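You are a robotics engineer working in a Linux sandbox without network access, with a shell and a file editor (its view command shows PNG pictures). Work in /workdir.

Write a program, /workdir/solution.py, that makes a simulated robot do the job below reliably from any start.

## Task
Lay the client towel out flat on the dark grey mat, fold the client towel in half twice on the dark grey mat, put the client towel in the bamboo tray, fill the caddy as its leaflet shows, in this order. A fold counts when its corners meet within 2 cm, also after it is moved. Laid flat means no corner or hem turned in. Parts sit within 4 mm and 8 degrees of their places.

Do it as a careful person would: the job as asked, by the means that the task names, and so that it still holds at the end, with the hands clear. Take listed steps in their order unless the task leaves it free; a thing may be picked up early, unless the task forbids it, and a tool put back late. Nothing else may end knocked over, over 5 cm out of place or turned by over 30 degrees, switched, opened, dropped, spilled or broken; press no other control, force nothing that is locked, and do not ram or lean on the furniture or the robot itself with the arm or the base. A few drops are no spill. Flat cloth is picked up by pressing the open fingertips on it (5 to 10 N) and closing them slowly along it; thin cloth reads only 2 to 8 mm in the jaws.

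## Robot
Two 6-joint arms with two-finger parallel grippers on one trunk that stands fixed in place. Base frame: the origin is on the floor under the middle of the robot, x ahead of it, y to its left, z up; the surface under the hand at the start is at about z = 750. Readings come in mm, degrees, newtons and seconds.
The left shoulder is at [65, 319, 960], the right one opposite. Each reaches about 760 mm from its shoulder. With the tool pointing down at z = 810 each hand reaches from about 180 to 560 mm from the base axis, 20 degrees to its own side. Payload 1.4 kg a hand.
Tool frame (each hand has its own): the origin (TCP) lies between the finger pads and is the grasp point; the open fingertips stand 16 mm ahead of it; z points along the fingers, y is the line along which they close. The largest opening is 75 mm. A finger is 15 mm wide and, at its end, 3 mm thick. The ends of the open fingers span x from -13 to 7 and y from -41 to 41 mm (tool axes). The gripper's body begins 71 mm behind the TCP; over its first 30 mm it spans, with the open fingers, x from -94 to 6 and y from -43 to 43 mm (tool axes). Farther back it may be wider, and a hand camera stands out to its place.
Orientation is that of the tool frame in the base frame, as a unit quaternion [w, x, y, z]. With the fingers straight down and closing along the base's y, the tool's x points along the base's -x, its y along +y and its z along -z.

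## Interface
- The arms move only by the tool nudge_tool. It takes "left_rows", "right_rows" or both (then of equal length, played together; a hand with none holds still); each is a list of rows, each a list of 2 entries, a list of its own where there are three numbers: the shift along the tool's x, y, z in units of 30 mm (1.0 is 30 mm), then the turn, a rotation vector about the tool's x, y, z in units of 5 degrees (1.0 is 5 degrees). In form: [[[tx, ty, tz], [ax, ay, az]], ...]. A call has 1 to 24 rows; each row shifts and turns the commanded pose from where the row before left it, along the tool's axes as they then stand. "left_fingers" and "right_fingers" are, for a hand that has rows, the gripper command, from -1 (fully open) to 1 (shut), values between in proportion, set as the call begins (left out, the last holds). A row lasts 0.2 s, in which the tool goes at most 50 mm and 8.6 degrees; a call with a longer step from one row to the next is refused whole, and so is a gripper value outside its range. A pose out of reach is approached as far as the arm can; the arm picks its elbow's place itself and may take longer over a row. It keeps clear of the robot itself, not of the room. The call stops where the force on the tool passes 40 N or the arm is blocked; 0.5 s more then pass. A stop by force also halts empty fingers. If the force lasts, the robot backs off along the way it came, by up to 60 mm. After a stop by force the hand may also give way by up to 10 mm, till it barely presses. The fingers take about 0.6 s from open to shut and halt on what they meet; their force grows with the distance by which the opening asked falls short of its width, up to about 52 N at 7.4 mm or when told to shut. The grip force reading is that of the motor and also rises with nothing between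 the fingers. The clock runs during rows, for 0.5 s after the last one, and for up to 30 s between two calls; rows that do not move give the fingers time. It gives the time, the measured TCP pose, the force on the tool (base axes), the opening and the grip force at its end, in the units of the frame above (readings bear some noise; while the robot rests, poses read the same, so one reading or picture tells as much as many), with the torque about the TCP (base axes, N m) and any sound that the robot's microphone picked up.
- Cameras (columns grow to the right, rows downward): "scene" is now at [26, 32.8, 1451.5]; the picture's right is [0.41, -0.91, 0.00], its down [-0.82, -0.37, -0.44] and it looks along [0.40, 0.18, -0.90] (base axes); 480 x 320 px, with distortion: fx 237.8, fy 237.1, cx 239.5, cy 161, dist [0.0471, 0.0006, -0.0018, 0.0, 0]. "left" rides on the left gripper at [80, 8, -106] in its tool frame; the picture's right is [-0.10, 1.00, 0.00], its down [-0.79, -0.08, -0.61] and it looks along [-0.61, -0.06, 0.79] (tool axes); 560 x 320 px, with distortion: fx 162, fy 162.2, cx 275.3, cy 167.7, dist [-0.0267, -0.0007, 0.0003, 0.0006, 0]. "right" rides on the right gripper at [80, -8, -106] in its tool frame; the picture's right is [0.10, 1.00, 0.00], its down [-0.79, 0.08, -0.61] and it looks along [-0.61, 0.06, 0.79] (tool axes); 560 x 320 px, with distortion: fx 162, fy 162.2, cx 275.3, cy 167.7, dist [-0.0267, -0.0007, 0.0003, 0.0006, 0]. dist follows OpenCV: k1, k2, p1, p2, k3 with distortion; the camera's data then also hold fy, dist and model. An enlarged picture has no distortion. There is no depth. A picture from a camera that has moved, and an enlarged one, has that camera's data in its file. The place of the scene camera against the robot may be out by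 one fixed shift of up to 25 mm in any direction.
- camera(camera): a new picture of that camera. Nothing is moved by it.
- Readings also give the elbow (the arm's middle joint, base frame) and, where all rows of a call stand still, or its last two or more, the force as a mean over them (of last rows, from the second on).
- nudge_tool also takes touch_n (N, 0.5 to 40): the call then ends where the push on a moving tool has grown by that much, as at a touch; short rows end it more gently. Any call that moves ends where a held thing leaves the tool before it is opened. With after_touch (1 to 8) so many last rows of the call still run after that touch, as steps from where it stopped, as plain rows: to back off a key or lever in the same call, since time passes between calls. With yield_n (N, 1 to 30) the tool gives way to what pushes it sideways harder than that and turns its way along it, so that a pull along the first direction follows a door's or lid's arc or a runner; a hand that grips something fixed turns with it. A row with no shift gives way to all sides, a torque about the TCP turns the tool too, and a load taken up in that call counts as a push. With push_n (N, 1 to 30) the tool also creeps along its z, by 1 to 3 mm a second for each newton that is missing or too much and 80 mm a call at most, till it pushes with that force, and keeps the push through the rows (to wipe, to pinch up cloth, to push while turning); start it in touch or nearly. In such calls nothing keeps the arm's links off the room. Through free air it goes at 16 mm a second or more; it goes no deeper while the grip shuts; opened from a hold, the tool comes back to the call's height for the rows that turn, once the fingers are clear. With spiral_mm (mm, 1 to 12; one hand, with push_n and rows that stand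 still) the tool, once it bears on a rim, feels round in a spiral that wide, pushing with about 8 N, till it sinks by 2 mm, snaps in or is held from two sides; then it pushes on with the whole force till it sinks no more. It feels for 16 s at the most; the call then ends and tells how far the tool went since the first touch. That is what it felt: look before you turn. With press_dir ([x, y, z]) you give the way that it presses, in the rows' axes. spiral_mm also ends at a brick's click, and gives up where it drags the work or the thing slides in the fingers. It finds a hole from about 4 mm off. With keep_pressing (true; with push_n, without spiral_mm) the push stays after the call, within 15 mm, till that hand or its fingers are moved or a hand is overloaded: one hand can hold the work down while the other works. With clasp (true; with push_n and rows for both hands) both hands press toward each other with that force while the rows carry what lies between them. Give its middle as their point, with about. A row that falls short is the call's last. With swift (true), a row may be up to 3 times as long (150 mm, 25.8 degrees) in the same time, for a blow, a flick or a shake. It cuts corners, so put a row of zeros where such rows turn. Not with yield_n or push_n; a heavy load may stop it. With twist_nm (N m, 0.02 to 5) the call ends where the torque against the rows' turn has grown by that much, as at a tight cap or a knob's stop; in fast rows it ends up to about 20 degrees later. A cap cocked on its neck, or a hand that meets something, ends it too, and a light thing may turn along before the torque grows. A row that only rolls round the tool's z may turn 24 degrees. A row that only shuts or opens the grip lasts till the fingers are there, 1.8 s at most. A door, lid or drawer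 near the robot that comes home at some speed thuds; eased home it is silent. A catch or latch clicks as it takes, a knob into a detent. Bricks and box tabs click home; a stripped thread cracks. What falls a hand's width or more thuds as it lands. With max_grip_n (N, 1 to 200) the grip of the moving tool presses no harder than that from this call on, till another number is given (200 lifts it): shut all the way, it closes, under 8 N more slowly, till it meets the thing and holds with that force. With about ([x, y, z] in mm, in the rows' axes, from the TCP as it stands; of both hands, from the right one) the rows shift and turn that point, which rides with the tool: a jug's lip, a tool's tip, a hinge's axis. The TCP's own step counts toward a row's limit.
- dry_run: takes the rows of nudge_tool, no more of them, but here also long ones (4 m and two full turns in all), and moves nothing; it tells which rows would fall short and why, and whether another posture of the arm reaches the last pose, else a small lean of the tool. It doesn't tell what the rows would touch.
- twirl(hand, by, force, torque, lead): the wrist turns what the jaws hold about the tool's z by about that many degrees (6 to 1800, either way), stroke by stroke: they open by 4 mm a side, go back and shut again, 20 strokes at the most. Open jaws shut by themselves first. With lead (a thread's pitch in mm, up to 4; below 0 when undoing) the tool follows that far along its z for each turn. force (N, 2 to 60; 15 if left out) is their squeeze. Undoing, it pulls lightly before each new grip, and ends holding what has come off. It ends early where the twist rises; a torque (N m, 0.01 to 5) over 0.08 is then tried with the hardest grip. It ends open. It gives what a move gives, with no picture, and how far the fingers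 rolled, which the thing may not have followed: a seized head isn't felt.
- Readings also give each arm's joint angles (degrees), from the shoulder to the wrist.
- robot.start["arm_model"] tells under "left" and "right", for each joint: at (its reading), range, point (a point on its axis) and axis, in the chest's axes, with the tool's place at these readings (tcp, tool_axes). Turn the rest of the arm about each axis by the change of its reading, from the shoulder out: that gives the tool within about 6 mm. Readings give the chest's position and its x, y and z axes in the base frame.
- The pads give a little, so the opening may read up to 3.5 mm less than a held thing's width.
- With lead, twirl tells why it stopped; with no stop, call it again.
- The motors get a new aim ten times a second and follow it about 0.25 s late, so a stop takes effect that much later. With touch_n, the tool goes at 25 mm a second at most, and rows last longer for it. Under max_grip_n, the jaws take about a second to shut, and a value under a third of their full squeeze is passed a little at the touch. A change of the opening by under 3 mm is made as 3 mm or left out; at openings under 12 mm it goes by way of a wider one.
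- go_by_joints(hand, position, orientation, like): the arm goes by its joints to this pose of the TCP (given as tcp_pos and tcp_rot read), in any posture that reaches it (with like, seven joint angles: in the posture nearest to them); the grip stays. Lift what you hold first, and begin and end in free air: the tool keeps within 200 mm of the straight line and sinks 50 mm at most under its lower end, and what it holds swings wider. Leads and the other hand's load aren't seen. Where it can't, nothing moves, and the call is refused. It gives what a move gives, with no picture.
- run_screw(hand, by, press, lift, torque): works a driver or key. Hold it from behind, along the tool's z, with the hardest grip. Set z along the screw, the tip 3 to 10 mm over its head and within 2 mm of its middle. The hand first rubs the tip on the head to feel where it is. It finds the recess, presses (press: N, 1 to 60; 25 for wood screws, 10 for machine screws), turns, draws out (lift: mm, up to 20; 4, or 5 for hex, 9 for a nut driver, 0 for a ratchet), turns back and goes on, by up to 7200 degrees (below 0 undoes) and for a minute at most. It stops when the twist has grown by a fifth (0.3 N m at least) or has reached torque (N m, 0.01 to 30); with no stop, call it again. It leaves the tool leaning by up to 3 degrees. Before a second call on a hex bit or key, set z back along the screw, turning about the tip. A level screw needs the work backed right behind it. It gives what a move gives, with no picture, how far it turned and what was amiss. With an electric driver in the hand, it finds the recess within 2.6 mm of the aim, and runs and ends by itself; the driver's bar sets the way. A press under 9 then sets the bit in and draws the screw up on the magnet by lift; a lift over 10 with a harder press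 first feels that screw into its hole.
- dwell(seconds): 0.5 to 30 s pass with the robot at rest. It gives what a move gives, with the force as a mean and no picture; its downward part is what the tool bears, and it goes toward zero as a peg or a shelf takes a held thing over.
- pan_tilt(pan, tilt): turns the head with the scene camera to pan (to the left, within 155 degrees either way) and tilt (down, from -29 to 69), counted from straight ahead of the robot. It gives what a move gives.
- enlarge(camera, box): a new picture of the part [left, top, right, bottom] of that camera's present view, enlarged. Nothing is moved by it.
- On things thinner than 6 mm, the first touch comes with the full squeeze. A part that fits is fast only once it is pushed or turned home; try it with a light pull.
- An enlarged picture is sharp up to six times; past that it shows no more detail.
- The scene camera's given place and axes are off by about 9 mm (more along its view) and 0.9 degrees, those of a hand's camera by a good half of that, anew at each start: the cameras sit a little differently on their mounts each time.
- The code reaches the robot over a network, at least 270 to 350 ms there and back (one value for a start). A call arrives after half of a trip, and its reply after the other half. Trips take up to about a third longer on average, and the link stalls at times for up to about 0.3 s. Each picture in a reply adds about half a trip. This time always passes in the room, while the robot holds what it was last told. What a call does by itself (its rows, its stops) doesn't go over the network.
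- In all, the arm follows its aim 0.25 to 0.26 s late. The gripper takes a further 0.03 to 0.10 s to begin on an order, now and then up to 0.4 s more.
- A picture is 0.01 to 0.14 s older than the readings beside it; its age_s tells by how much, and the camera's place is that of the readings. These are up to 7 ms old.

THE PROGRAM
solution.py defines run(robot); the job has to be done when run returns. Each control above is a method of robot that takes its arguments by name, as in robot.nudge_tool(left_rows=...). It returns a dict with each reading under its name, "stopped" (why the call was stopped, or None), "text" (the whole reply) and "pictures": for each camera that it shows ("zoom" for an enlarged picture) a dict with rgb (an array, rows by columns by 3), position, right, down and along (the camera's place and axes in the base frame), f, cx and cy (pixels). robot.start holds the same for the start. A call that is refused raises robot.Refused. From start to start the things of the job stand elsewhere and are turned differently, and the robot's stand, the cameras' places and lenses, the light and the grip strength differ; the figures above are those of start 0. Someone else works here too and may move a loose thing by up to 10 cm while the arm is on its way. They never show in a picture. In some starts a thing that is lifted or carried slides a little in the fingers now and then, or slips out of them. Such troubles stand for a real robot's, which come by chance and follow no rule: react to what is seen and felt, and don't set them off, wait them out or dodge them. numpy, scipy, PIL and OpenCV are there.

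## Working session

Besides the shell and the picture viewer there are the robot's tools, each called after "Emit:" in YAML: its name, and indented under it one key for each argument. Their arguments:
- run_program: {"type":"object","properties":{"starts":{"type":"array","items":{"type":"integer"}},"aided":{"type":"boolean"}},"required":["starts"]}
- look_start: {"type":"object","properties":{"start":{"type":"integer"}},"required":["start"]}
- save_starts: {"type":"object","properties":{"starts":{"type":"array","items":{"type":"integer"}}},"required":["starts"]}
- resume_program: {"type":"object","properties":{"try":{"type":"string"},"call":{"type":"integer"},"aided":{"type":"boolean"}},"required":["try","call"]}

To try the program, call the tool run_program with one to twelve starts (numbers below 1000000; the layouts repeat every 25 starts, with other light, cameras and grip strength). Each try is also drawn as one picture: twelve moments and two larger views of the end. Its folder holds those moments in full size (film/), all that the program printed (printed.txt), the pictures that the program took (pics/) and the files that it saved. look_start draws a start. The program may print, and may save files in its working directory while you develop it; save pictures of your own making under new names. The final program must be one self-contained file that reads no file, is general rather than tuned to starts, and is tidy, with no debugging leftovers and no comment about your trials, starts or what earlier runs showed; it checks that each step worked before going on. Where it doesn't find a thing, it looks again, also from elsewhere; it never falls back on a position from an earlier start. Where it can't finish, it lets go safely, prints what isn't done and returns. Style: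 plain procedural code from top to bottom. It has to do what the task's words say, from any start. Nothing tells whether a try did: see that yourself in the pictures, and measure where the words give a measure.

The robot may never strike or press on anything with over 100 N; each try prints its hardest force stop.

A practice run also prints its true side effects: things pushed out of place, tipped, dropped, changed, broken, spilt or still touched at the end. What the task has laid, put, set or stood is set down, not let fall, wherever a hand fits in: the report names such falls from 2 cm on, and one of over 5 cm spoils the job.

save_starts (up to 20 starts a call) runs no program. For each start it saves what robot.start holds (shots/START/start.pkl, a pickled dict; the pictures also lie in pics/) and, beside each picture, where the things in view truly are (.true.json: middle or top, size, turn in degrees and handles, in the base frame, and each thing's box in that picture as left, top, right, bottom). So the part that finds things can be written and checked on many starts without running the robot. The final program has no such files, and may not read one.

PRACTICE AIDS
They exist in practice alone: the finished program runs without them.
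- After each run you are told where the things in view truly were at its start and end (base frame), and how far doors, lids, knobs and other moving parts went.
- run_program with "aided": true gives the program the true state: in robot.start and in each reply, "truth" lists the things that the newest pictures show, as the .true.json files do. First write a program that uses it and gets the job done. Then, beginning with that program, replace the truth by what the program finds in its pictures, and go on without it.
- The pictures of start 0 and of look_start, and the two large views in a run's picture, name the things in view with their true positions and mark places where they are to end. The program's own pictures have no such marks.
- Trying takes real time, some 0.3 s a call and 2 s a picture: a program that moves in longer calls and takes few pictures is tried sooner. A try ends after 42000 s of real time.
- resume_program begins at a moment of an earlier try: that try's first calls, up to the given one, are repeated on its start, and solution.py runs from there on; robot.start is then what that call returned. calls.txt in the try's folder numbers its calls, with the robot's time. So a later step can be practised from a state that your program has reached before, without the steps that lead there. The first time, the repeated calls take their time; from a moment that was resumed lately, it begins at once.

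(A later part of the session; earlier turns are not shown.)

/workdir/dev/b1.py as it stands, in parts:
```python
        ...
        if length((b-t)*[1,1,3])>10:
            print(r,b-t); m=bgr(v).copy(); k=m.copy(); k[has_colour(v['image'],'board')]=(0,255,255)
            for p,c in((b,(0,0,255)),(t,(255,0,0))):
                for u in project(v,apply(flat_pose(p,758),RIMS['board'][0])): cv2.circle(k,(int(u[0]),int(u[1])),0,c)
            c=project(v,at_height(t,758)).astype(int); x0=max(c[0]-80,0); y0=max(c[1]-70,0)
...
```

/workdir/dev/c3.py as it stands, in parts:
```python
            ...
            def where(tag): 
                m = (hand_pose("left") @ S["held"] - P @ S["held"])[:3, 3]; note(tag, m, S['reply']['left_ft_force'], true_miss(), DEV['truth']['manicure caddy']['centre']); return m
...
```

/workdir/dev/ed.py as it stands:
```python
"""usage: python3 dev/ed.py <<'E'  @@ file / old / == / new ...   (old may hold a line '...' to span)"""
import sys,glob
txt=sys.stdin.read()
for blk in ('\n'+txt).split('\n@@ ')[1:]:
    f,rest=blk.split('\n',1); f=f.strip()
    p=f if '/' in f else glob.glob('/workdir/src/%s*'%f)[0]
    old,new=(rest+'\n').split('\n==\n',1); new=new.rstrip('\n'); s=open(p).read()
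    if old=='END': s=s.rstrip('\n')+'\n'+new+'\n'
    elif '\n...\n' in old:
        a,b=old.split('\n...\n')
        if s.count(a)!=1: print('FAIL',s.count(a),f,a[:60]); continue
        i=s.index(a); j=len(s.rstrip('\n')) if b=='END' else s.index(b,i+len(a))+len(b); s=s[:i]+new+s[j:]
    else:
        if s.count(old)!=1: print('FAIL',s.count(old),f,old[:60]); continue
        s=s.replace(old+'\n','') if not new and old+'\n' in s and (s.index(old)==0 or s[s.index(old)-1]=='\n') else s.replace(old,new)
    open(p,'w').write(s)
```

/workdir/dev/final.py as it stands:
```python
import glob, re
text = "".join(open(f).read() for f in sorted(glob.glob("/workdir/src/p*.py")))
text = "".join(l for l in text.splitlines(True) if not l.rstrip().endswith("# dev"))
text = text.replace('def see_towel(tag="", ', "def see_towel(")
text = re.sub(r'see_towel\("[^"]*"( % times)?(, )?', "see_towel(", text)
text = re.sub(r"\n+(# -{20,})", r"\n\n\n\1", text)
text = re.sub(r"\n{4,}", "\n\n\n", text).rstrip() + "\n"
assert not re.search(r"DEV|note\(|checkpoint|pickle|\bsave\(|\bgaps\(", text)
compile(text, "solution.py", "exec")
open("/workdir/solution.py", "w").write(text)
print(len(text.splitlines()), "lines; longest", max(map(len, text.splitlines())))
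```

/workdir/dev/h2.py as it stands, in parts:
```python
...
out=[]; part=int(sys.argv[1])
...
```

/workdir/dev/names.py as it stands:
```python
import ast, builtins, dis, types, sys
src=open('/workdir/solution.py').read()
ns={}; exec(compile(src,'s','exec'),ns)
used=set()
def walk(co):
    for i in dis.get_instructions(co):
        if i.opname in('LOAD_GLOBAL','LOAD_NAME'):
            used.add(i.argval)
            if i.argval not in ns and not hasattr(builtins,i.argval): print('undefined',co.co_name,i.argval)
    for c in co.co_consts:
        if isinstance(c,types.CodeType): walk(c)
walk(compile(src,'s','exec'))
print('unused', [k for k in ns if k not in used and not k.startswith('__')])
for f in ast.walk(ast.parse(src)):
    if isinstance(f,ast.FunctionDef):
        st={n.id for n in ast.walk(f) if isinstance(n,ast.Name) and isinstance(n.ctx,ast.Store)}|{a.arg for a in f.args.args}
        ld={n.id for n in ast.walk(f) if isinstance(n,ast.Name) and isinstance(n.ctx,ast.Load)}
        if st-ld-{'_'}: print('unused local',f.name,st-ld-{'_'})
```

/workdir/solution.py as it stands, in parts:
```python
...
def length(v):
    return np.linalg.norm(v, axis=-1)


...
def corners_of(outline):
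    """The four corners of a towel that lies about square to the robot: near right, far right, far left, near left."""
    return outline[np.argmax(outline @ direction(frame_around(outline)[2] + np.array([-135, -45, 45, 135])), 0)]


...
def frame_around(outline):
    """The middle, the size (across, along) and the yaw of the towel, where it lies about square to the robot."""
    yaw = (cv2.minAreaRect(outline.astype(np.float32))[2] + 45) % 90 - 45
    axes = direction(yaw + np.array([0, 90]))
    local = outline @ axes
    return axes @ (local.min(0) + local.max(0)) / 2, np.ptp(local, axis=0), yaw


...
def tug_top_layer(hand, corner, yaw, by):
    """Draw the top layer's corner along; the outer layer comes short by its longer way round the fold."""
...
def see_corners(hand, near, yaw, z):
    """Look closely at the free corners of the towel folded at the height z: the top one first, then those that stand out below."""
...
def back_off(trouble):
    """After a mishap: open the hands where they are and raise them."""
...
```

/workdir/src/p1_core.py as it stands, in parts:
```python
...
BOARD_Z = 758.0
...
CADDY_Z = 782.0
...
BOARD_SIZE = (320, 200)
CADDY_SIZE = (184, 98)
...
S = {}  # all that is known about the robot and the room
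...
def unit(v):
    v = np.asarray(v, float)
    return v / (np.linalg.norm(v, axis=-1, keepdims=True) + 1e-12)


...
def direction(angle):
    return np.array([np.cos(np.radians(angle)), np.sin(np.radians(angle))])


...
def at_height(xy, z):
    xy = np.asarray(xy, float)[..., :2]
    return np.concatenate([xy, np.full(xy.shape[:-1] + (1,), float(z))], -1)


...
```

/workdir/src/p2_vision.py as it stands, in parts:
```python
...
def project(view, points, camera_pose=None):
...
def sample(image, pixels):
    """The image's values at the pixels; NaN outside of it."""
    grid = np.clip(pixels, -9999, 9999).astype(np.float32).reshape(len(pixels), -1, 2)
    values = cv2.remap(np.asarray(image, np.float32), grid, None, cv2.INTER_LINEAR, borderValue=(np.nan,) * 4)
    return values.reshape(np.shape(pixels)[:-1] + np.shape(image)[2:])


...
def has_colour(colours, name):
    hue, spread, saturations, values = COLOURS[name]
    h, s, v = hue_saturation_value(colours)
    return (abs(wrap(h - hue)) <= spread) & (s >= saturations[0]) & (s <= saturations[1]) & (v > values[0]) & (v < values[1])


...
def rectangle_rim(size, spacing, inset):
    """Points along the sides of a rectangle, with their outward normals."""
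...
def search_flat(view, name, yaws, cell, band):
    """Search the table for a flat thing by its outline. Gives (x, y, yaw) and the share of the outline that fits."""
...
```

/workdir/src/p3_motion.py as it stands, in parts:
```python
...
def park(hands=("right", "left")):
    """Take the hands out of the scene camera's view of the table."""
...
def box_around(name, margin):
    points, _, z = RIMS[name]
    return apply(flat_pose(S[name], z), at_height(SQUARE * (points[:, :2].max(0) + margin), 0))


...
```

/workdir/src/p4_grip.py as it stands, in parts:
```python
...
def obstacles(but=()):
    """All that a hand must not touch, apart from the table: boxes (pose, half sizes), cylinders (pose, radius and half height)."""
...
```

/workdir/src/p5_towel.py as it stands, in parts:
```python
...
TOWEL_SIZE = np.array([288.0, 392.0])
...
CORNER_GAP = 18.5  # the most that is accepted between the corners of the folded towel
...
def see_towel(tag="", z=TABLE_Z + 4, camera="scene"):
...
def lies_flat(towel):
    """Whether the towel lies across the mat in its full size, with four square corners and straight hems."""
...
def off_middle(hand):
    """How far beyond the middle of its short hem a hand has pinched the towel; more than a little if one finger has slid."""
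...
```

View /workdir/my/a.png

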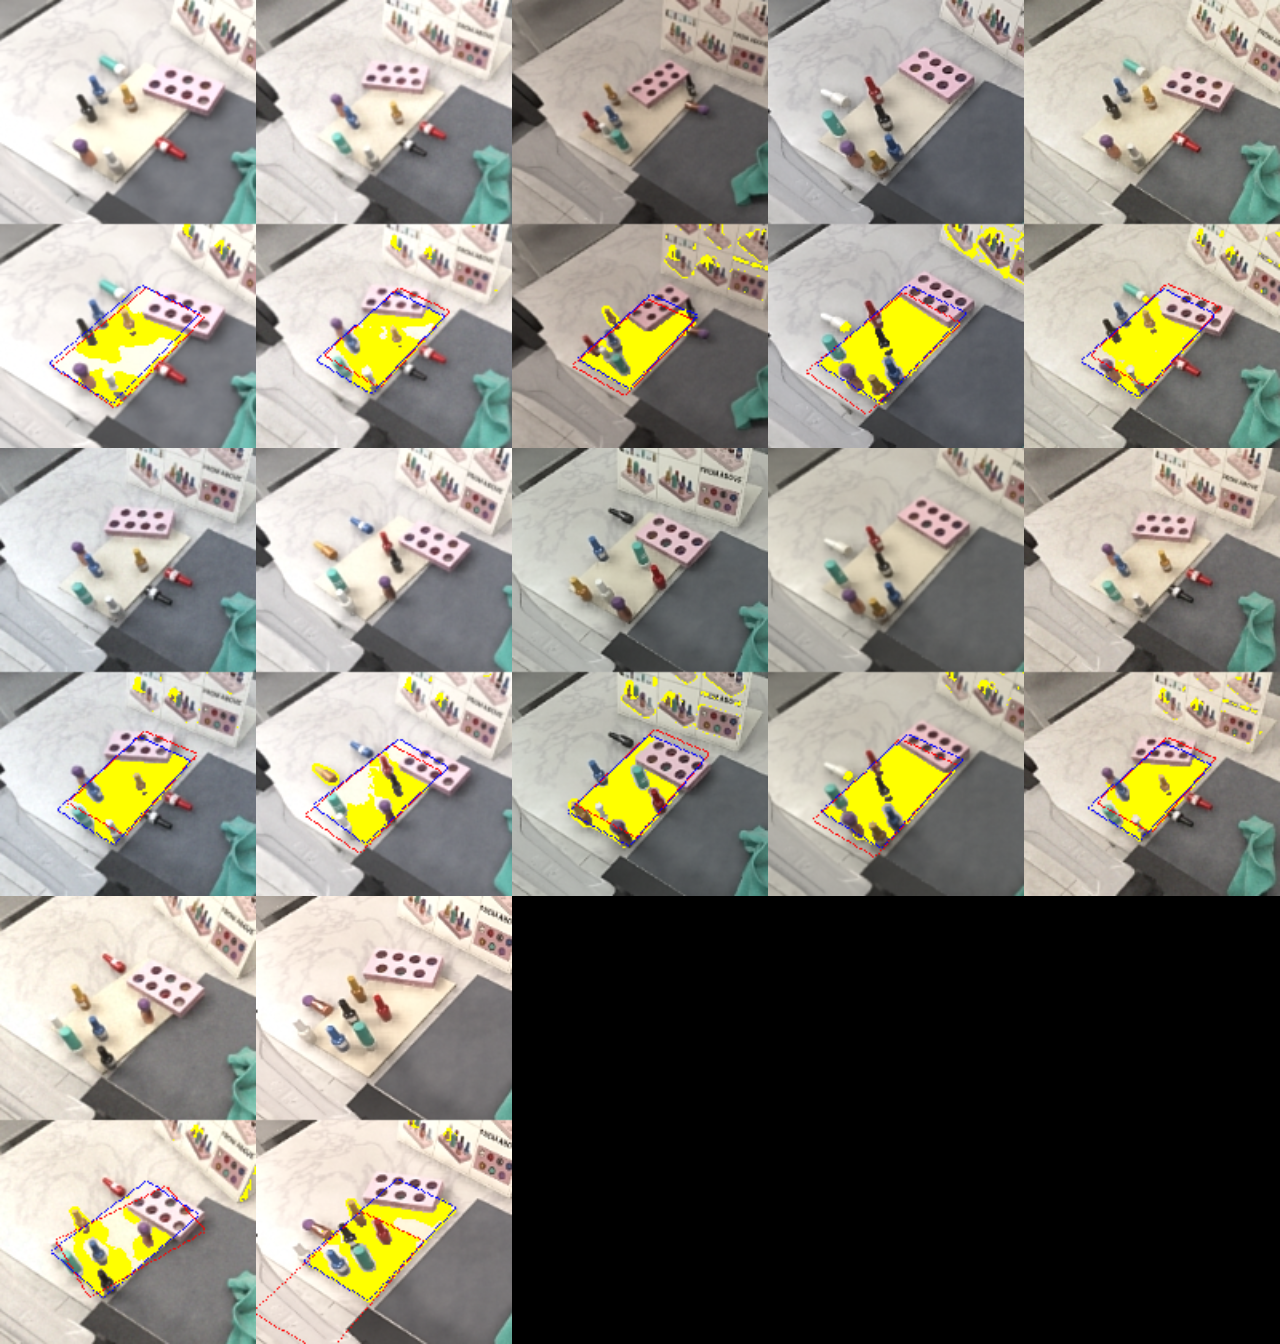

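```bash
cd /workdir && python3 dev/ed.py <<'E'
@@ p2
    if name == "board":  # the caddy may cover it, and the floor beyond the table's edge has much the same colour
...
        mask[xs < S["mat"][0] - 215] = -0.5
    mask = cv2.GaussianBlur(mask, (0, 0), 0.5 * band / cell)
==
    mask = cv2.GaussianBlur(mask, (0, 0), 0.5 * band / cell)
@@ p2
        for inset in (band, -band, 40)[:2 + (name == "board")]:
==
        for inset in (band, -band):
@@ p2
def frame_of(name, place):
==
def find_board(view):
    """The place where the board covers the most of its cream colour and the least bare table or mat. What stands on it is left out."""
    image, found = view["image"], []
    burnt = image[..., 1] * S["white"]["scene"][1] > 243
    cream = np.clip((1 - image[..., 2] / image[..., 1] - np.where(burnt, 0.015, 0.035)) / 0.015, -1, 1)
    votes = np.where(has_colour(image, "pale") & ~has_colour(image, "caddy"), cream, -1.0 * has_colour(image, "mat"))
    local = np.stack(np.meshgrid(np.arange(-450, 450, 2), np.arange(-450, 450, 2)), -1)
    for yaw in range(-45, 46):
        ground = local @ direction(yaw + np.array([0, 90])).T + S["caddy"][:2]
        plan = np.nan_to_num(sample(votes, project(view, at_height(ground, BOARD_Z))))
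        plan[ground[..., 0] < S["mat"][0] - 215] = -1  # the floor beyond the table's edge has much the same colour
        scores = cv2.blur(plan, (BOARD_SIZE[0] // 2, BOARD_SIZE[1] // 2))
        found.append((scores.max(), *ground.reshape(-1, 2)[np.argmax(scores)], yaw))
    return np.array(max(found)[1:])


def frame_of(name, place):
@@ p2
    "board": (48, 30, (.05, .25), (.65, 9)),
==
    "pale": (0, 180, (0, .25), (.72, 9)),
@@ p6
search_flat(scene, "board", range(-60, 61, 2), 3, 6)[0]
==
find_board(scene)
E
sed -i "s/k\[has_colour(v\['image'\],'board')\]=(0,255,255)/I=v['image']; k[has_colour(I,'pale')\&(1-I[...,2]\/I[...,1]>np.where(I[...,1]*S['white']['scene'][1]>243,.015,.035))]=(0,255,255)/" dev/b1.py; sed -i 's/np.arange(-450, 450, 2), np.arange(-450, 450, 2)), -1)/np.arange(-400, 400, 4), np.arange(-400, 400, 4)), -1)/; s/(BOARD_SIZE\[0\] \/\/ 2, BOARD_SIZE\[1\] \/\/ 2)/(BOARD_SIZE[0] \/\/ 4 + 1, BOARD_SIZE[1] \/\/ 4 + 1)/' src/p2_vision.py; time python3 dev/b1.py
```

```text
076_26 [ -0.9 -11.8   0. ]
080_115 [-44.9   0.5  -3. ]
89 [-0.9  0.2  0. ] [5.  2.2 1. ]
real	0m35.101s
user	0m24.882s
sys	0m10.536s
```

```bash
cd /workdir && sed -i 's/- 215\] = -1  # the floor/- 215] = -3  # the floor/' src/p2_vision.py && python3 dev/b1.py
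```

```text
076_26 [ -0.9 -11.8   0. ]
080_115 [-38.3   2.6   1. ]
89 [-0.9  0.2  0. ] [4.4 2.3 1. ]
```

View /workdir/my/a.png

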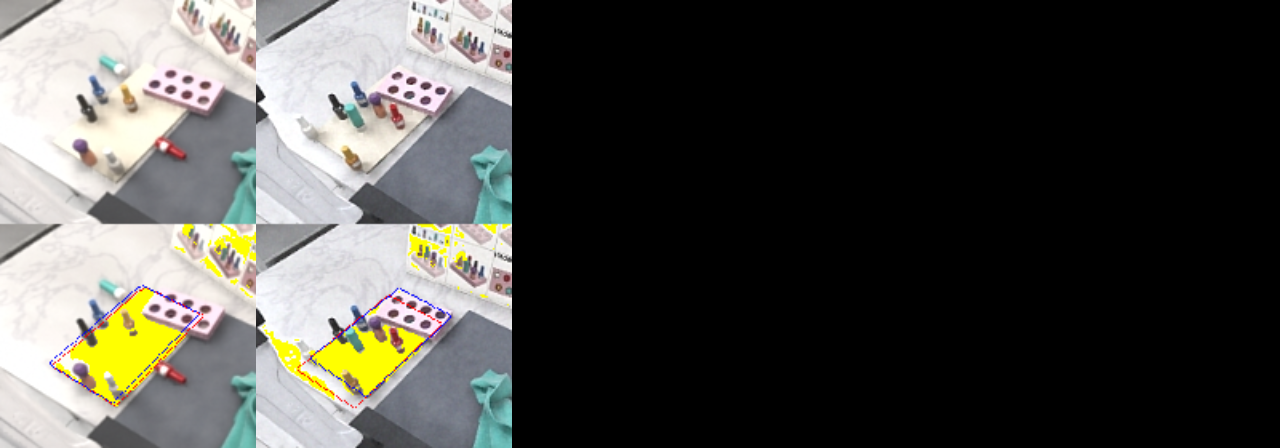

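```bash
cd /workdir && python3 dev/ed.py <<'E'
@@ p2
    votes = np.where(has_colour(image, "pale") & ~has_colour(image, "caddy"), cream, -1.0 * has_colour(image, "mat"))
==
    votes = np.where(has_colour(image, "pale"), cream, -1.0 * has_colour(image, "mat"))
    caddy = np.vstack([at_height(box_around("caddy", 2), z) for z in (BOARD_Z, CADDY_Z)])
    cv2.fillConvexPoly(votes, cv2.convexHull(np.round(project(view, caddy)).astype(np.int32)), 0)
@@ p2
    if name in ("tray", "board"):
==
    if name == "tray":
@@ p2
0.015 if name in ("base coat", "board") else
==
0.015 if name == "base coat" else
@@ p2
    if name == "board":
        return rectangle_rim(BOARD_SIZE, 7, 5) + (BOARD_Z,)
    points, normals = rectangle_rim(CADDY_SIZE, 6, 5)
==
    points, normals = rectangle_rim(CADDY_SIZE, 6, 5)
@@ p2
("mat", "tray", "caddy", "board")}
==
("mat", "tray", "caddy")}
@@ p5
SHORT_OF_MIDDLE = {"right": 3.5, "left": 6.0}  # for the first fold, whose upper half settles farther out
CORNER_GAP
==
CORNER_GAP
@@ p5
        miss = off_middle(hand) + SHORT_OF_MIDDLE[hand]
        if abs(miss) < 6:
==
        miss = off_middle(hand)
        if -5 < miss < 7:
@@ p5
    middles = near + [[TOWEL_SIZE[0] / 2 - short] for short in SHORT_OF_MIDDLE.values()] * unit(far - near)
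==
    middles = near + (TOWEL_SIZE[0] / 2 - 1.5) * unit(far - near)
@@ p5
(0.7, 0.85, np.inf)
==
(0.7, 0.95, np.inf)
@@ p5
    """Lay the towel out flat on the mat. Gives it as it is seen there."""
    hem_tries, ridge_tries, mishaps = 0, 0, 0
    for _ in range(22):
        park()
        towel = see_towel("state")
        if lies_flat(towel):
==
    """Lay the towel out anew until it lies flat on the mat. Gives it as it is seen there."""
    hem_tries, ridge_tries, mishaps = 0, 0, 0
    for lays in range(22):
        park()
        towel = see_towel("state")
        if lays and lies_flat(towel):
@@ p5
    solids = obstacles() + [(
==
    solids = obstacles(["board"]) + [(
E
sed -i "s/RIMS\['board'\]\[0\]/rectangle_rim(BOARD_SIZE,7,5)[0]/" dev/b1.py; python3 dev/b1.py; grep -n '"board"' src/*.py | cut -c1-150; sed -n '/GAPS fold1/,$p' runs/098_start225/log.txt | grep -m3 "FRAME 1"; grep -h "FRAME 1\|GAPS fold1" runs/098_start22[567]/log.txt | cut -c1-120
```

```text
076_26 [  3.1 -11.9   0. ]
083_126 [26.  -1.2  1. ]
083_135 [ 3.2 -3.1 -3. ]
085_196 [39.5  0.5 -1. ]
096_210 [ 3.6  0.4 -4. ]
098_235 [ 3.9  0.7 -4. ]
89 [-0.5  0.2  0. ] [5.3 2.  1.2]
src/p4_grip.py:18:              ("board", flat_pose(S["board"], BOARD_Z - 8), [BOARD_SIZE[0] / 2, BOARD_SIZE[1] / 2, 8]),
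src/p5_towel.py:88:    solids = obstacles(["board"]) + [(flat_pose(S["mat"] + [0, 430, 0], TABLE_Z), [400, 200, 96])]  # wherever a part may stand
src/p6_sight.py:51:    return BOARD_Z if beyond_edge("board", BOARD_SIZE, xy) < 7 else TABLE_Z
src/p6_sight.py:207:                     if clearance(part_points(name, T), obstacles(["towel", "board"])) > -5]
src/p6_sight.py:222:    S["board"] = find_board(scene)
src/p7_parts.py:59:    gaps = clearance(at_height(spots, TABLE_Z + 15)[:, None], obstacles([name, "board"]))
src/p7_parts.py:60:    from_edge = beyond_edge("board", BOARD_SIZE, spots)
870|1893s FRAME 1 [391.7 268.9] [157.2 406.6] 0.67 0.53
551|1212s FRAME 1 [392.1 273.6] [162.9 407.6] 0.44 0.55
552|1212s GAPS fold1 [323. 466.] [-6. -4.] [-7. -7.] [   6. -388.] z [ 3. 17.  8.  3.] max 395.0
870|1893s FRAME 1 [391.7 268.9] [157.2 406.6] 0.67 0.53
871|1893s GAPS fold1 [323. 465.] [ -9. -11.] [ 21. -10.] [  -5. -389.] z [ 4.  7. 16.  6.] max 399.0
507|1158s FRAME 1 [340.7 215.6] [170.1 407.7] 3.14 0.56
508|1158s GAPS fold1 [248. 397.] [33. 15.] [-3. 11.] [  44. -388.] z [ 4. 10.  9.  4.] max 403.0
962|2190s FRAME 1 [344.9 222.6] [151.4 405.4] -1.21 0.52
963|2190s GAPS fold1 [277. 420.] [ 9. -8.] [ 1. -9.] [  -7. -384.] z [ 5. 12.  7.  3.] max 393.0
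421|911s FRAME 1 [372.  230.3] [168.5 407.1] 3.52 0.55
422|911s GAPS fold1 [279. 408.] [30. 20.] [-8. 16.] [  32. -380.] z [ 3.  8. 15.  4.] max 400.0
```

```bash
cd /workdir && sed -i 's/cream, -1.0 \* has_colour(image, "mat"))/cream, np.where(has_colour(image, "mat"), -1, 0.3))/; s/- 215\] = -3  # the floor/- 215] = -1  # the floor/' src/p2_vision.py && python3 dev/b1.py
```

```text
076_26 [  3.1 -11.9   0. ]
083_126 [22.  -1.3  1. ]
083_135 [ 3.2 -3.1 -3. ]
085_196 [15.5  0.5 -1. ]
096_210 [ 3.6  0.4 -4. ]
89 [-0.5  0.2  0. ] [3.4 2.  1.1]
```

```bash
cd /workdir && python3 dev/ed.py <<'E'
@@ p5
    end += 6.5 * direction(yaw - 117)  # the inner layer reaches farther than the pinched one
==
    end += 7.5 * direction(yaw - 100)  # the inner layer reaches farther than the pinched one, and must not hide those below
@@ p5
def pinch_top_layer(hand, spot, yaw):
    """Pinch up the folded towel's top layer alone."""
    width = 34
    for deeper in (0, 4, -4, 8, 12):
==
def pinch_top_layer(hand, spot, yaw, tries):
    """Pinch up the folded towel's top layer alone. Every try in vain disturbs the layers below."""
    width = 34
    for deeper in (0, 4, -4, 8, 12)[:tries]:
@@ p5
26 * direction(yaw), yaw)
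==
26 * direction(yaw), yaw, 3)
@@ p5
    pinch_top_layer(hand, spot, 0)
==
    pinch_top_layer(hand, spot, 0, 5)
@@ p5
    """Tug at the top layer until the four corners meet, unless the whole towel starts to slide."""
...
            back_off(trouble)
==
    """Tug at the top layer until the four corners meet, unless it cannot be pinched or the whole towel starts to slide."""
    places, yaw, pinchable = [corners_of(stack["outline"])[-1]], frame_around(stack["outline"])[2], True
    for tugs, longest in enumerate((32, 20, 14, 12, 0)):
        corners = see_corners(hand, places[-1], yaw, z)
        places.append(corners[-1])
        gap = length(corners[:, None] - corners).max() + 4  # the tips show blunter than they are
        by = (corners[1:].min(0) + corners[1:].max(0)) / 2 + 3 * direction(yaw) - corners[0]
        may_tug = pinchable and longest and 5 < length(by) < 60 and length(places[-1] - places[1]) < 20
        if gap < CORNER_GAP - max(2 - tugs, 0) or not may_tug:
            break
        try:
            tug_top_layer(hand, corners[0], yaw, unit(by) * min(0.9 * length(by), longest))
        except Failed as trouble:
            pinchable = False
            back_off(trouble)
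E
python3 dev/final.py && python3 dev/names.py && cp solution.py dev/tidy_099.py; python3 - <<'E'
import glob,re,numpy as np
lay=lambda t:[np.array(x.split(),float) for x in re.findall(r'\[([-\d. ]+)\]',t)]
for f in sorted(glob.glob('/workdir/runs/09[68]_*/log.txt')):
    o='';p=None
    for l in open(f):
        t=l.split('s ',1)[-1].strip()
        if t.startswith('CORNERS'):
            a=lay(t); c=a[0]+a[1]
            if p is None: p=c; o+=' |'+t.split()[1][0]
            o+=' %d:%d'%(float(t.split()[-1]),np.linalg.norm(c-p))
        elif t.startswith(('SEEN','again')): p=None
    if o: print(f[14:26],o)
E
```

```text
2112 lines; longest 145
unused ['run']
096_start200  |l 12:0 |l 24:0 14:15 |r 18:0 6:14
096_start201  |l 15:0 |r 21:0 4:15
096_start202  |l 22:0 7:14 |r 21:0 13:17 4:25
096_start203  |l 19:0 8:23 |r 17:0 20:16 3:21
096_start204  |l 18:0 15:8
096_start206  |l 20:0 8:14 |r 16:0 9:20
096_start208  |l 18:0 14:30 |r 25:0 21:17 9:23
096_start209  |l 12:0 |r 37:0 23:13 |l 15:0
096_start210  |l 23:0 13:14 |r 20:0 8:13
096_start211  |l 12:0 |r 27:0 39:3 33:14 25:21 |l 16:0 10:16 |r 19:0 4:12
096_start222  |l 27:0 7:13 |r 18:0 7:15
096_start224  |l 15:0 |r 35:0 14:9 5:10
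098_start225  |l 19:0 10:16 |r 16:0 6:12 |l 33:0 38:19 51:19 38:20
098_start226  |l 23:0 7:13
098_start227  |l 28:0 34:23
098_start228  |l 16:0 13:5 16:10 15:14 16:13
098_start229  |l 14:0 12:8 |r 26:0 14:14 9:21
098_start233  |l 29:0 8:18 |r 31:0 15:9
098_start234  |l 34:0 8:20 |r 31:0 9:15
098_start247  |l 28:0 12:11 |r 25:0 3:22
```

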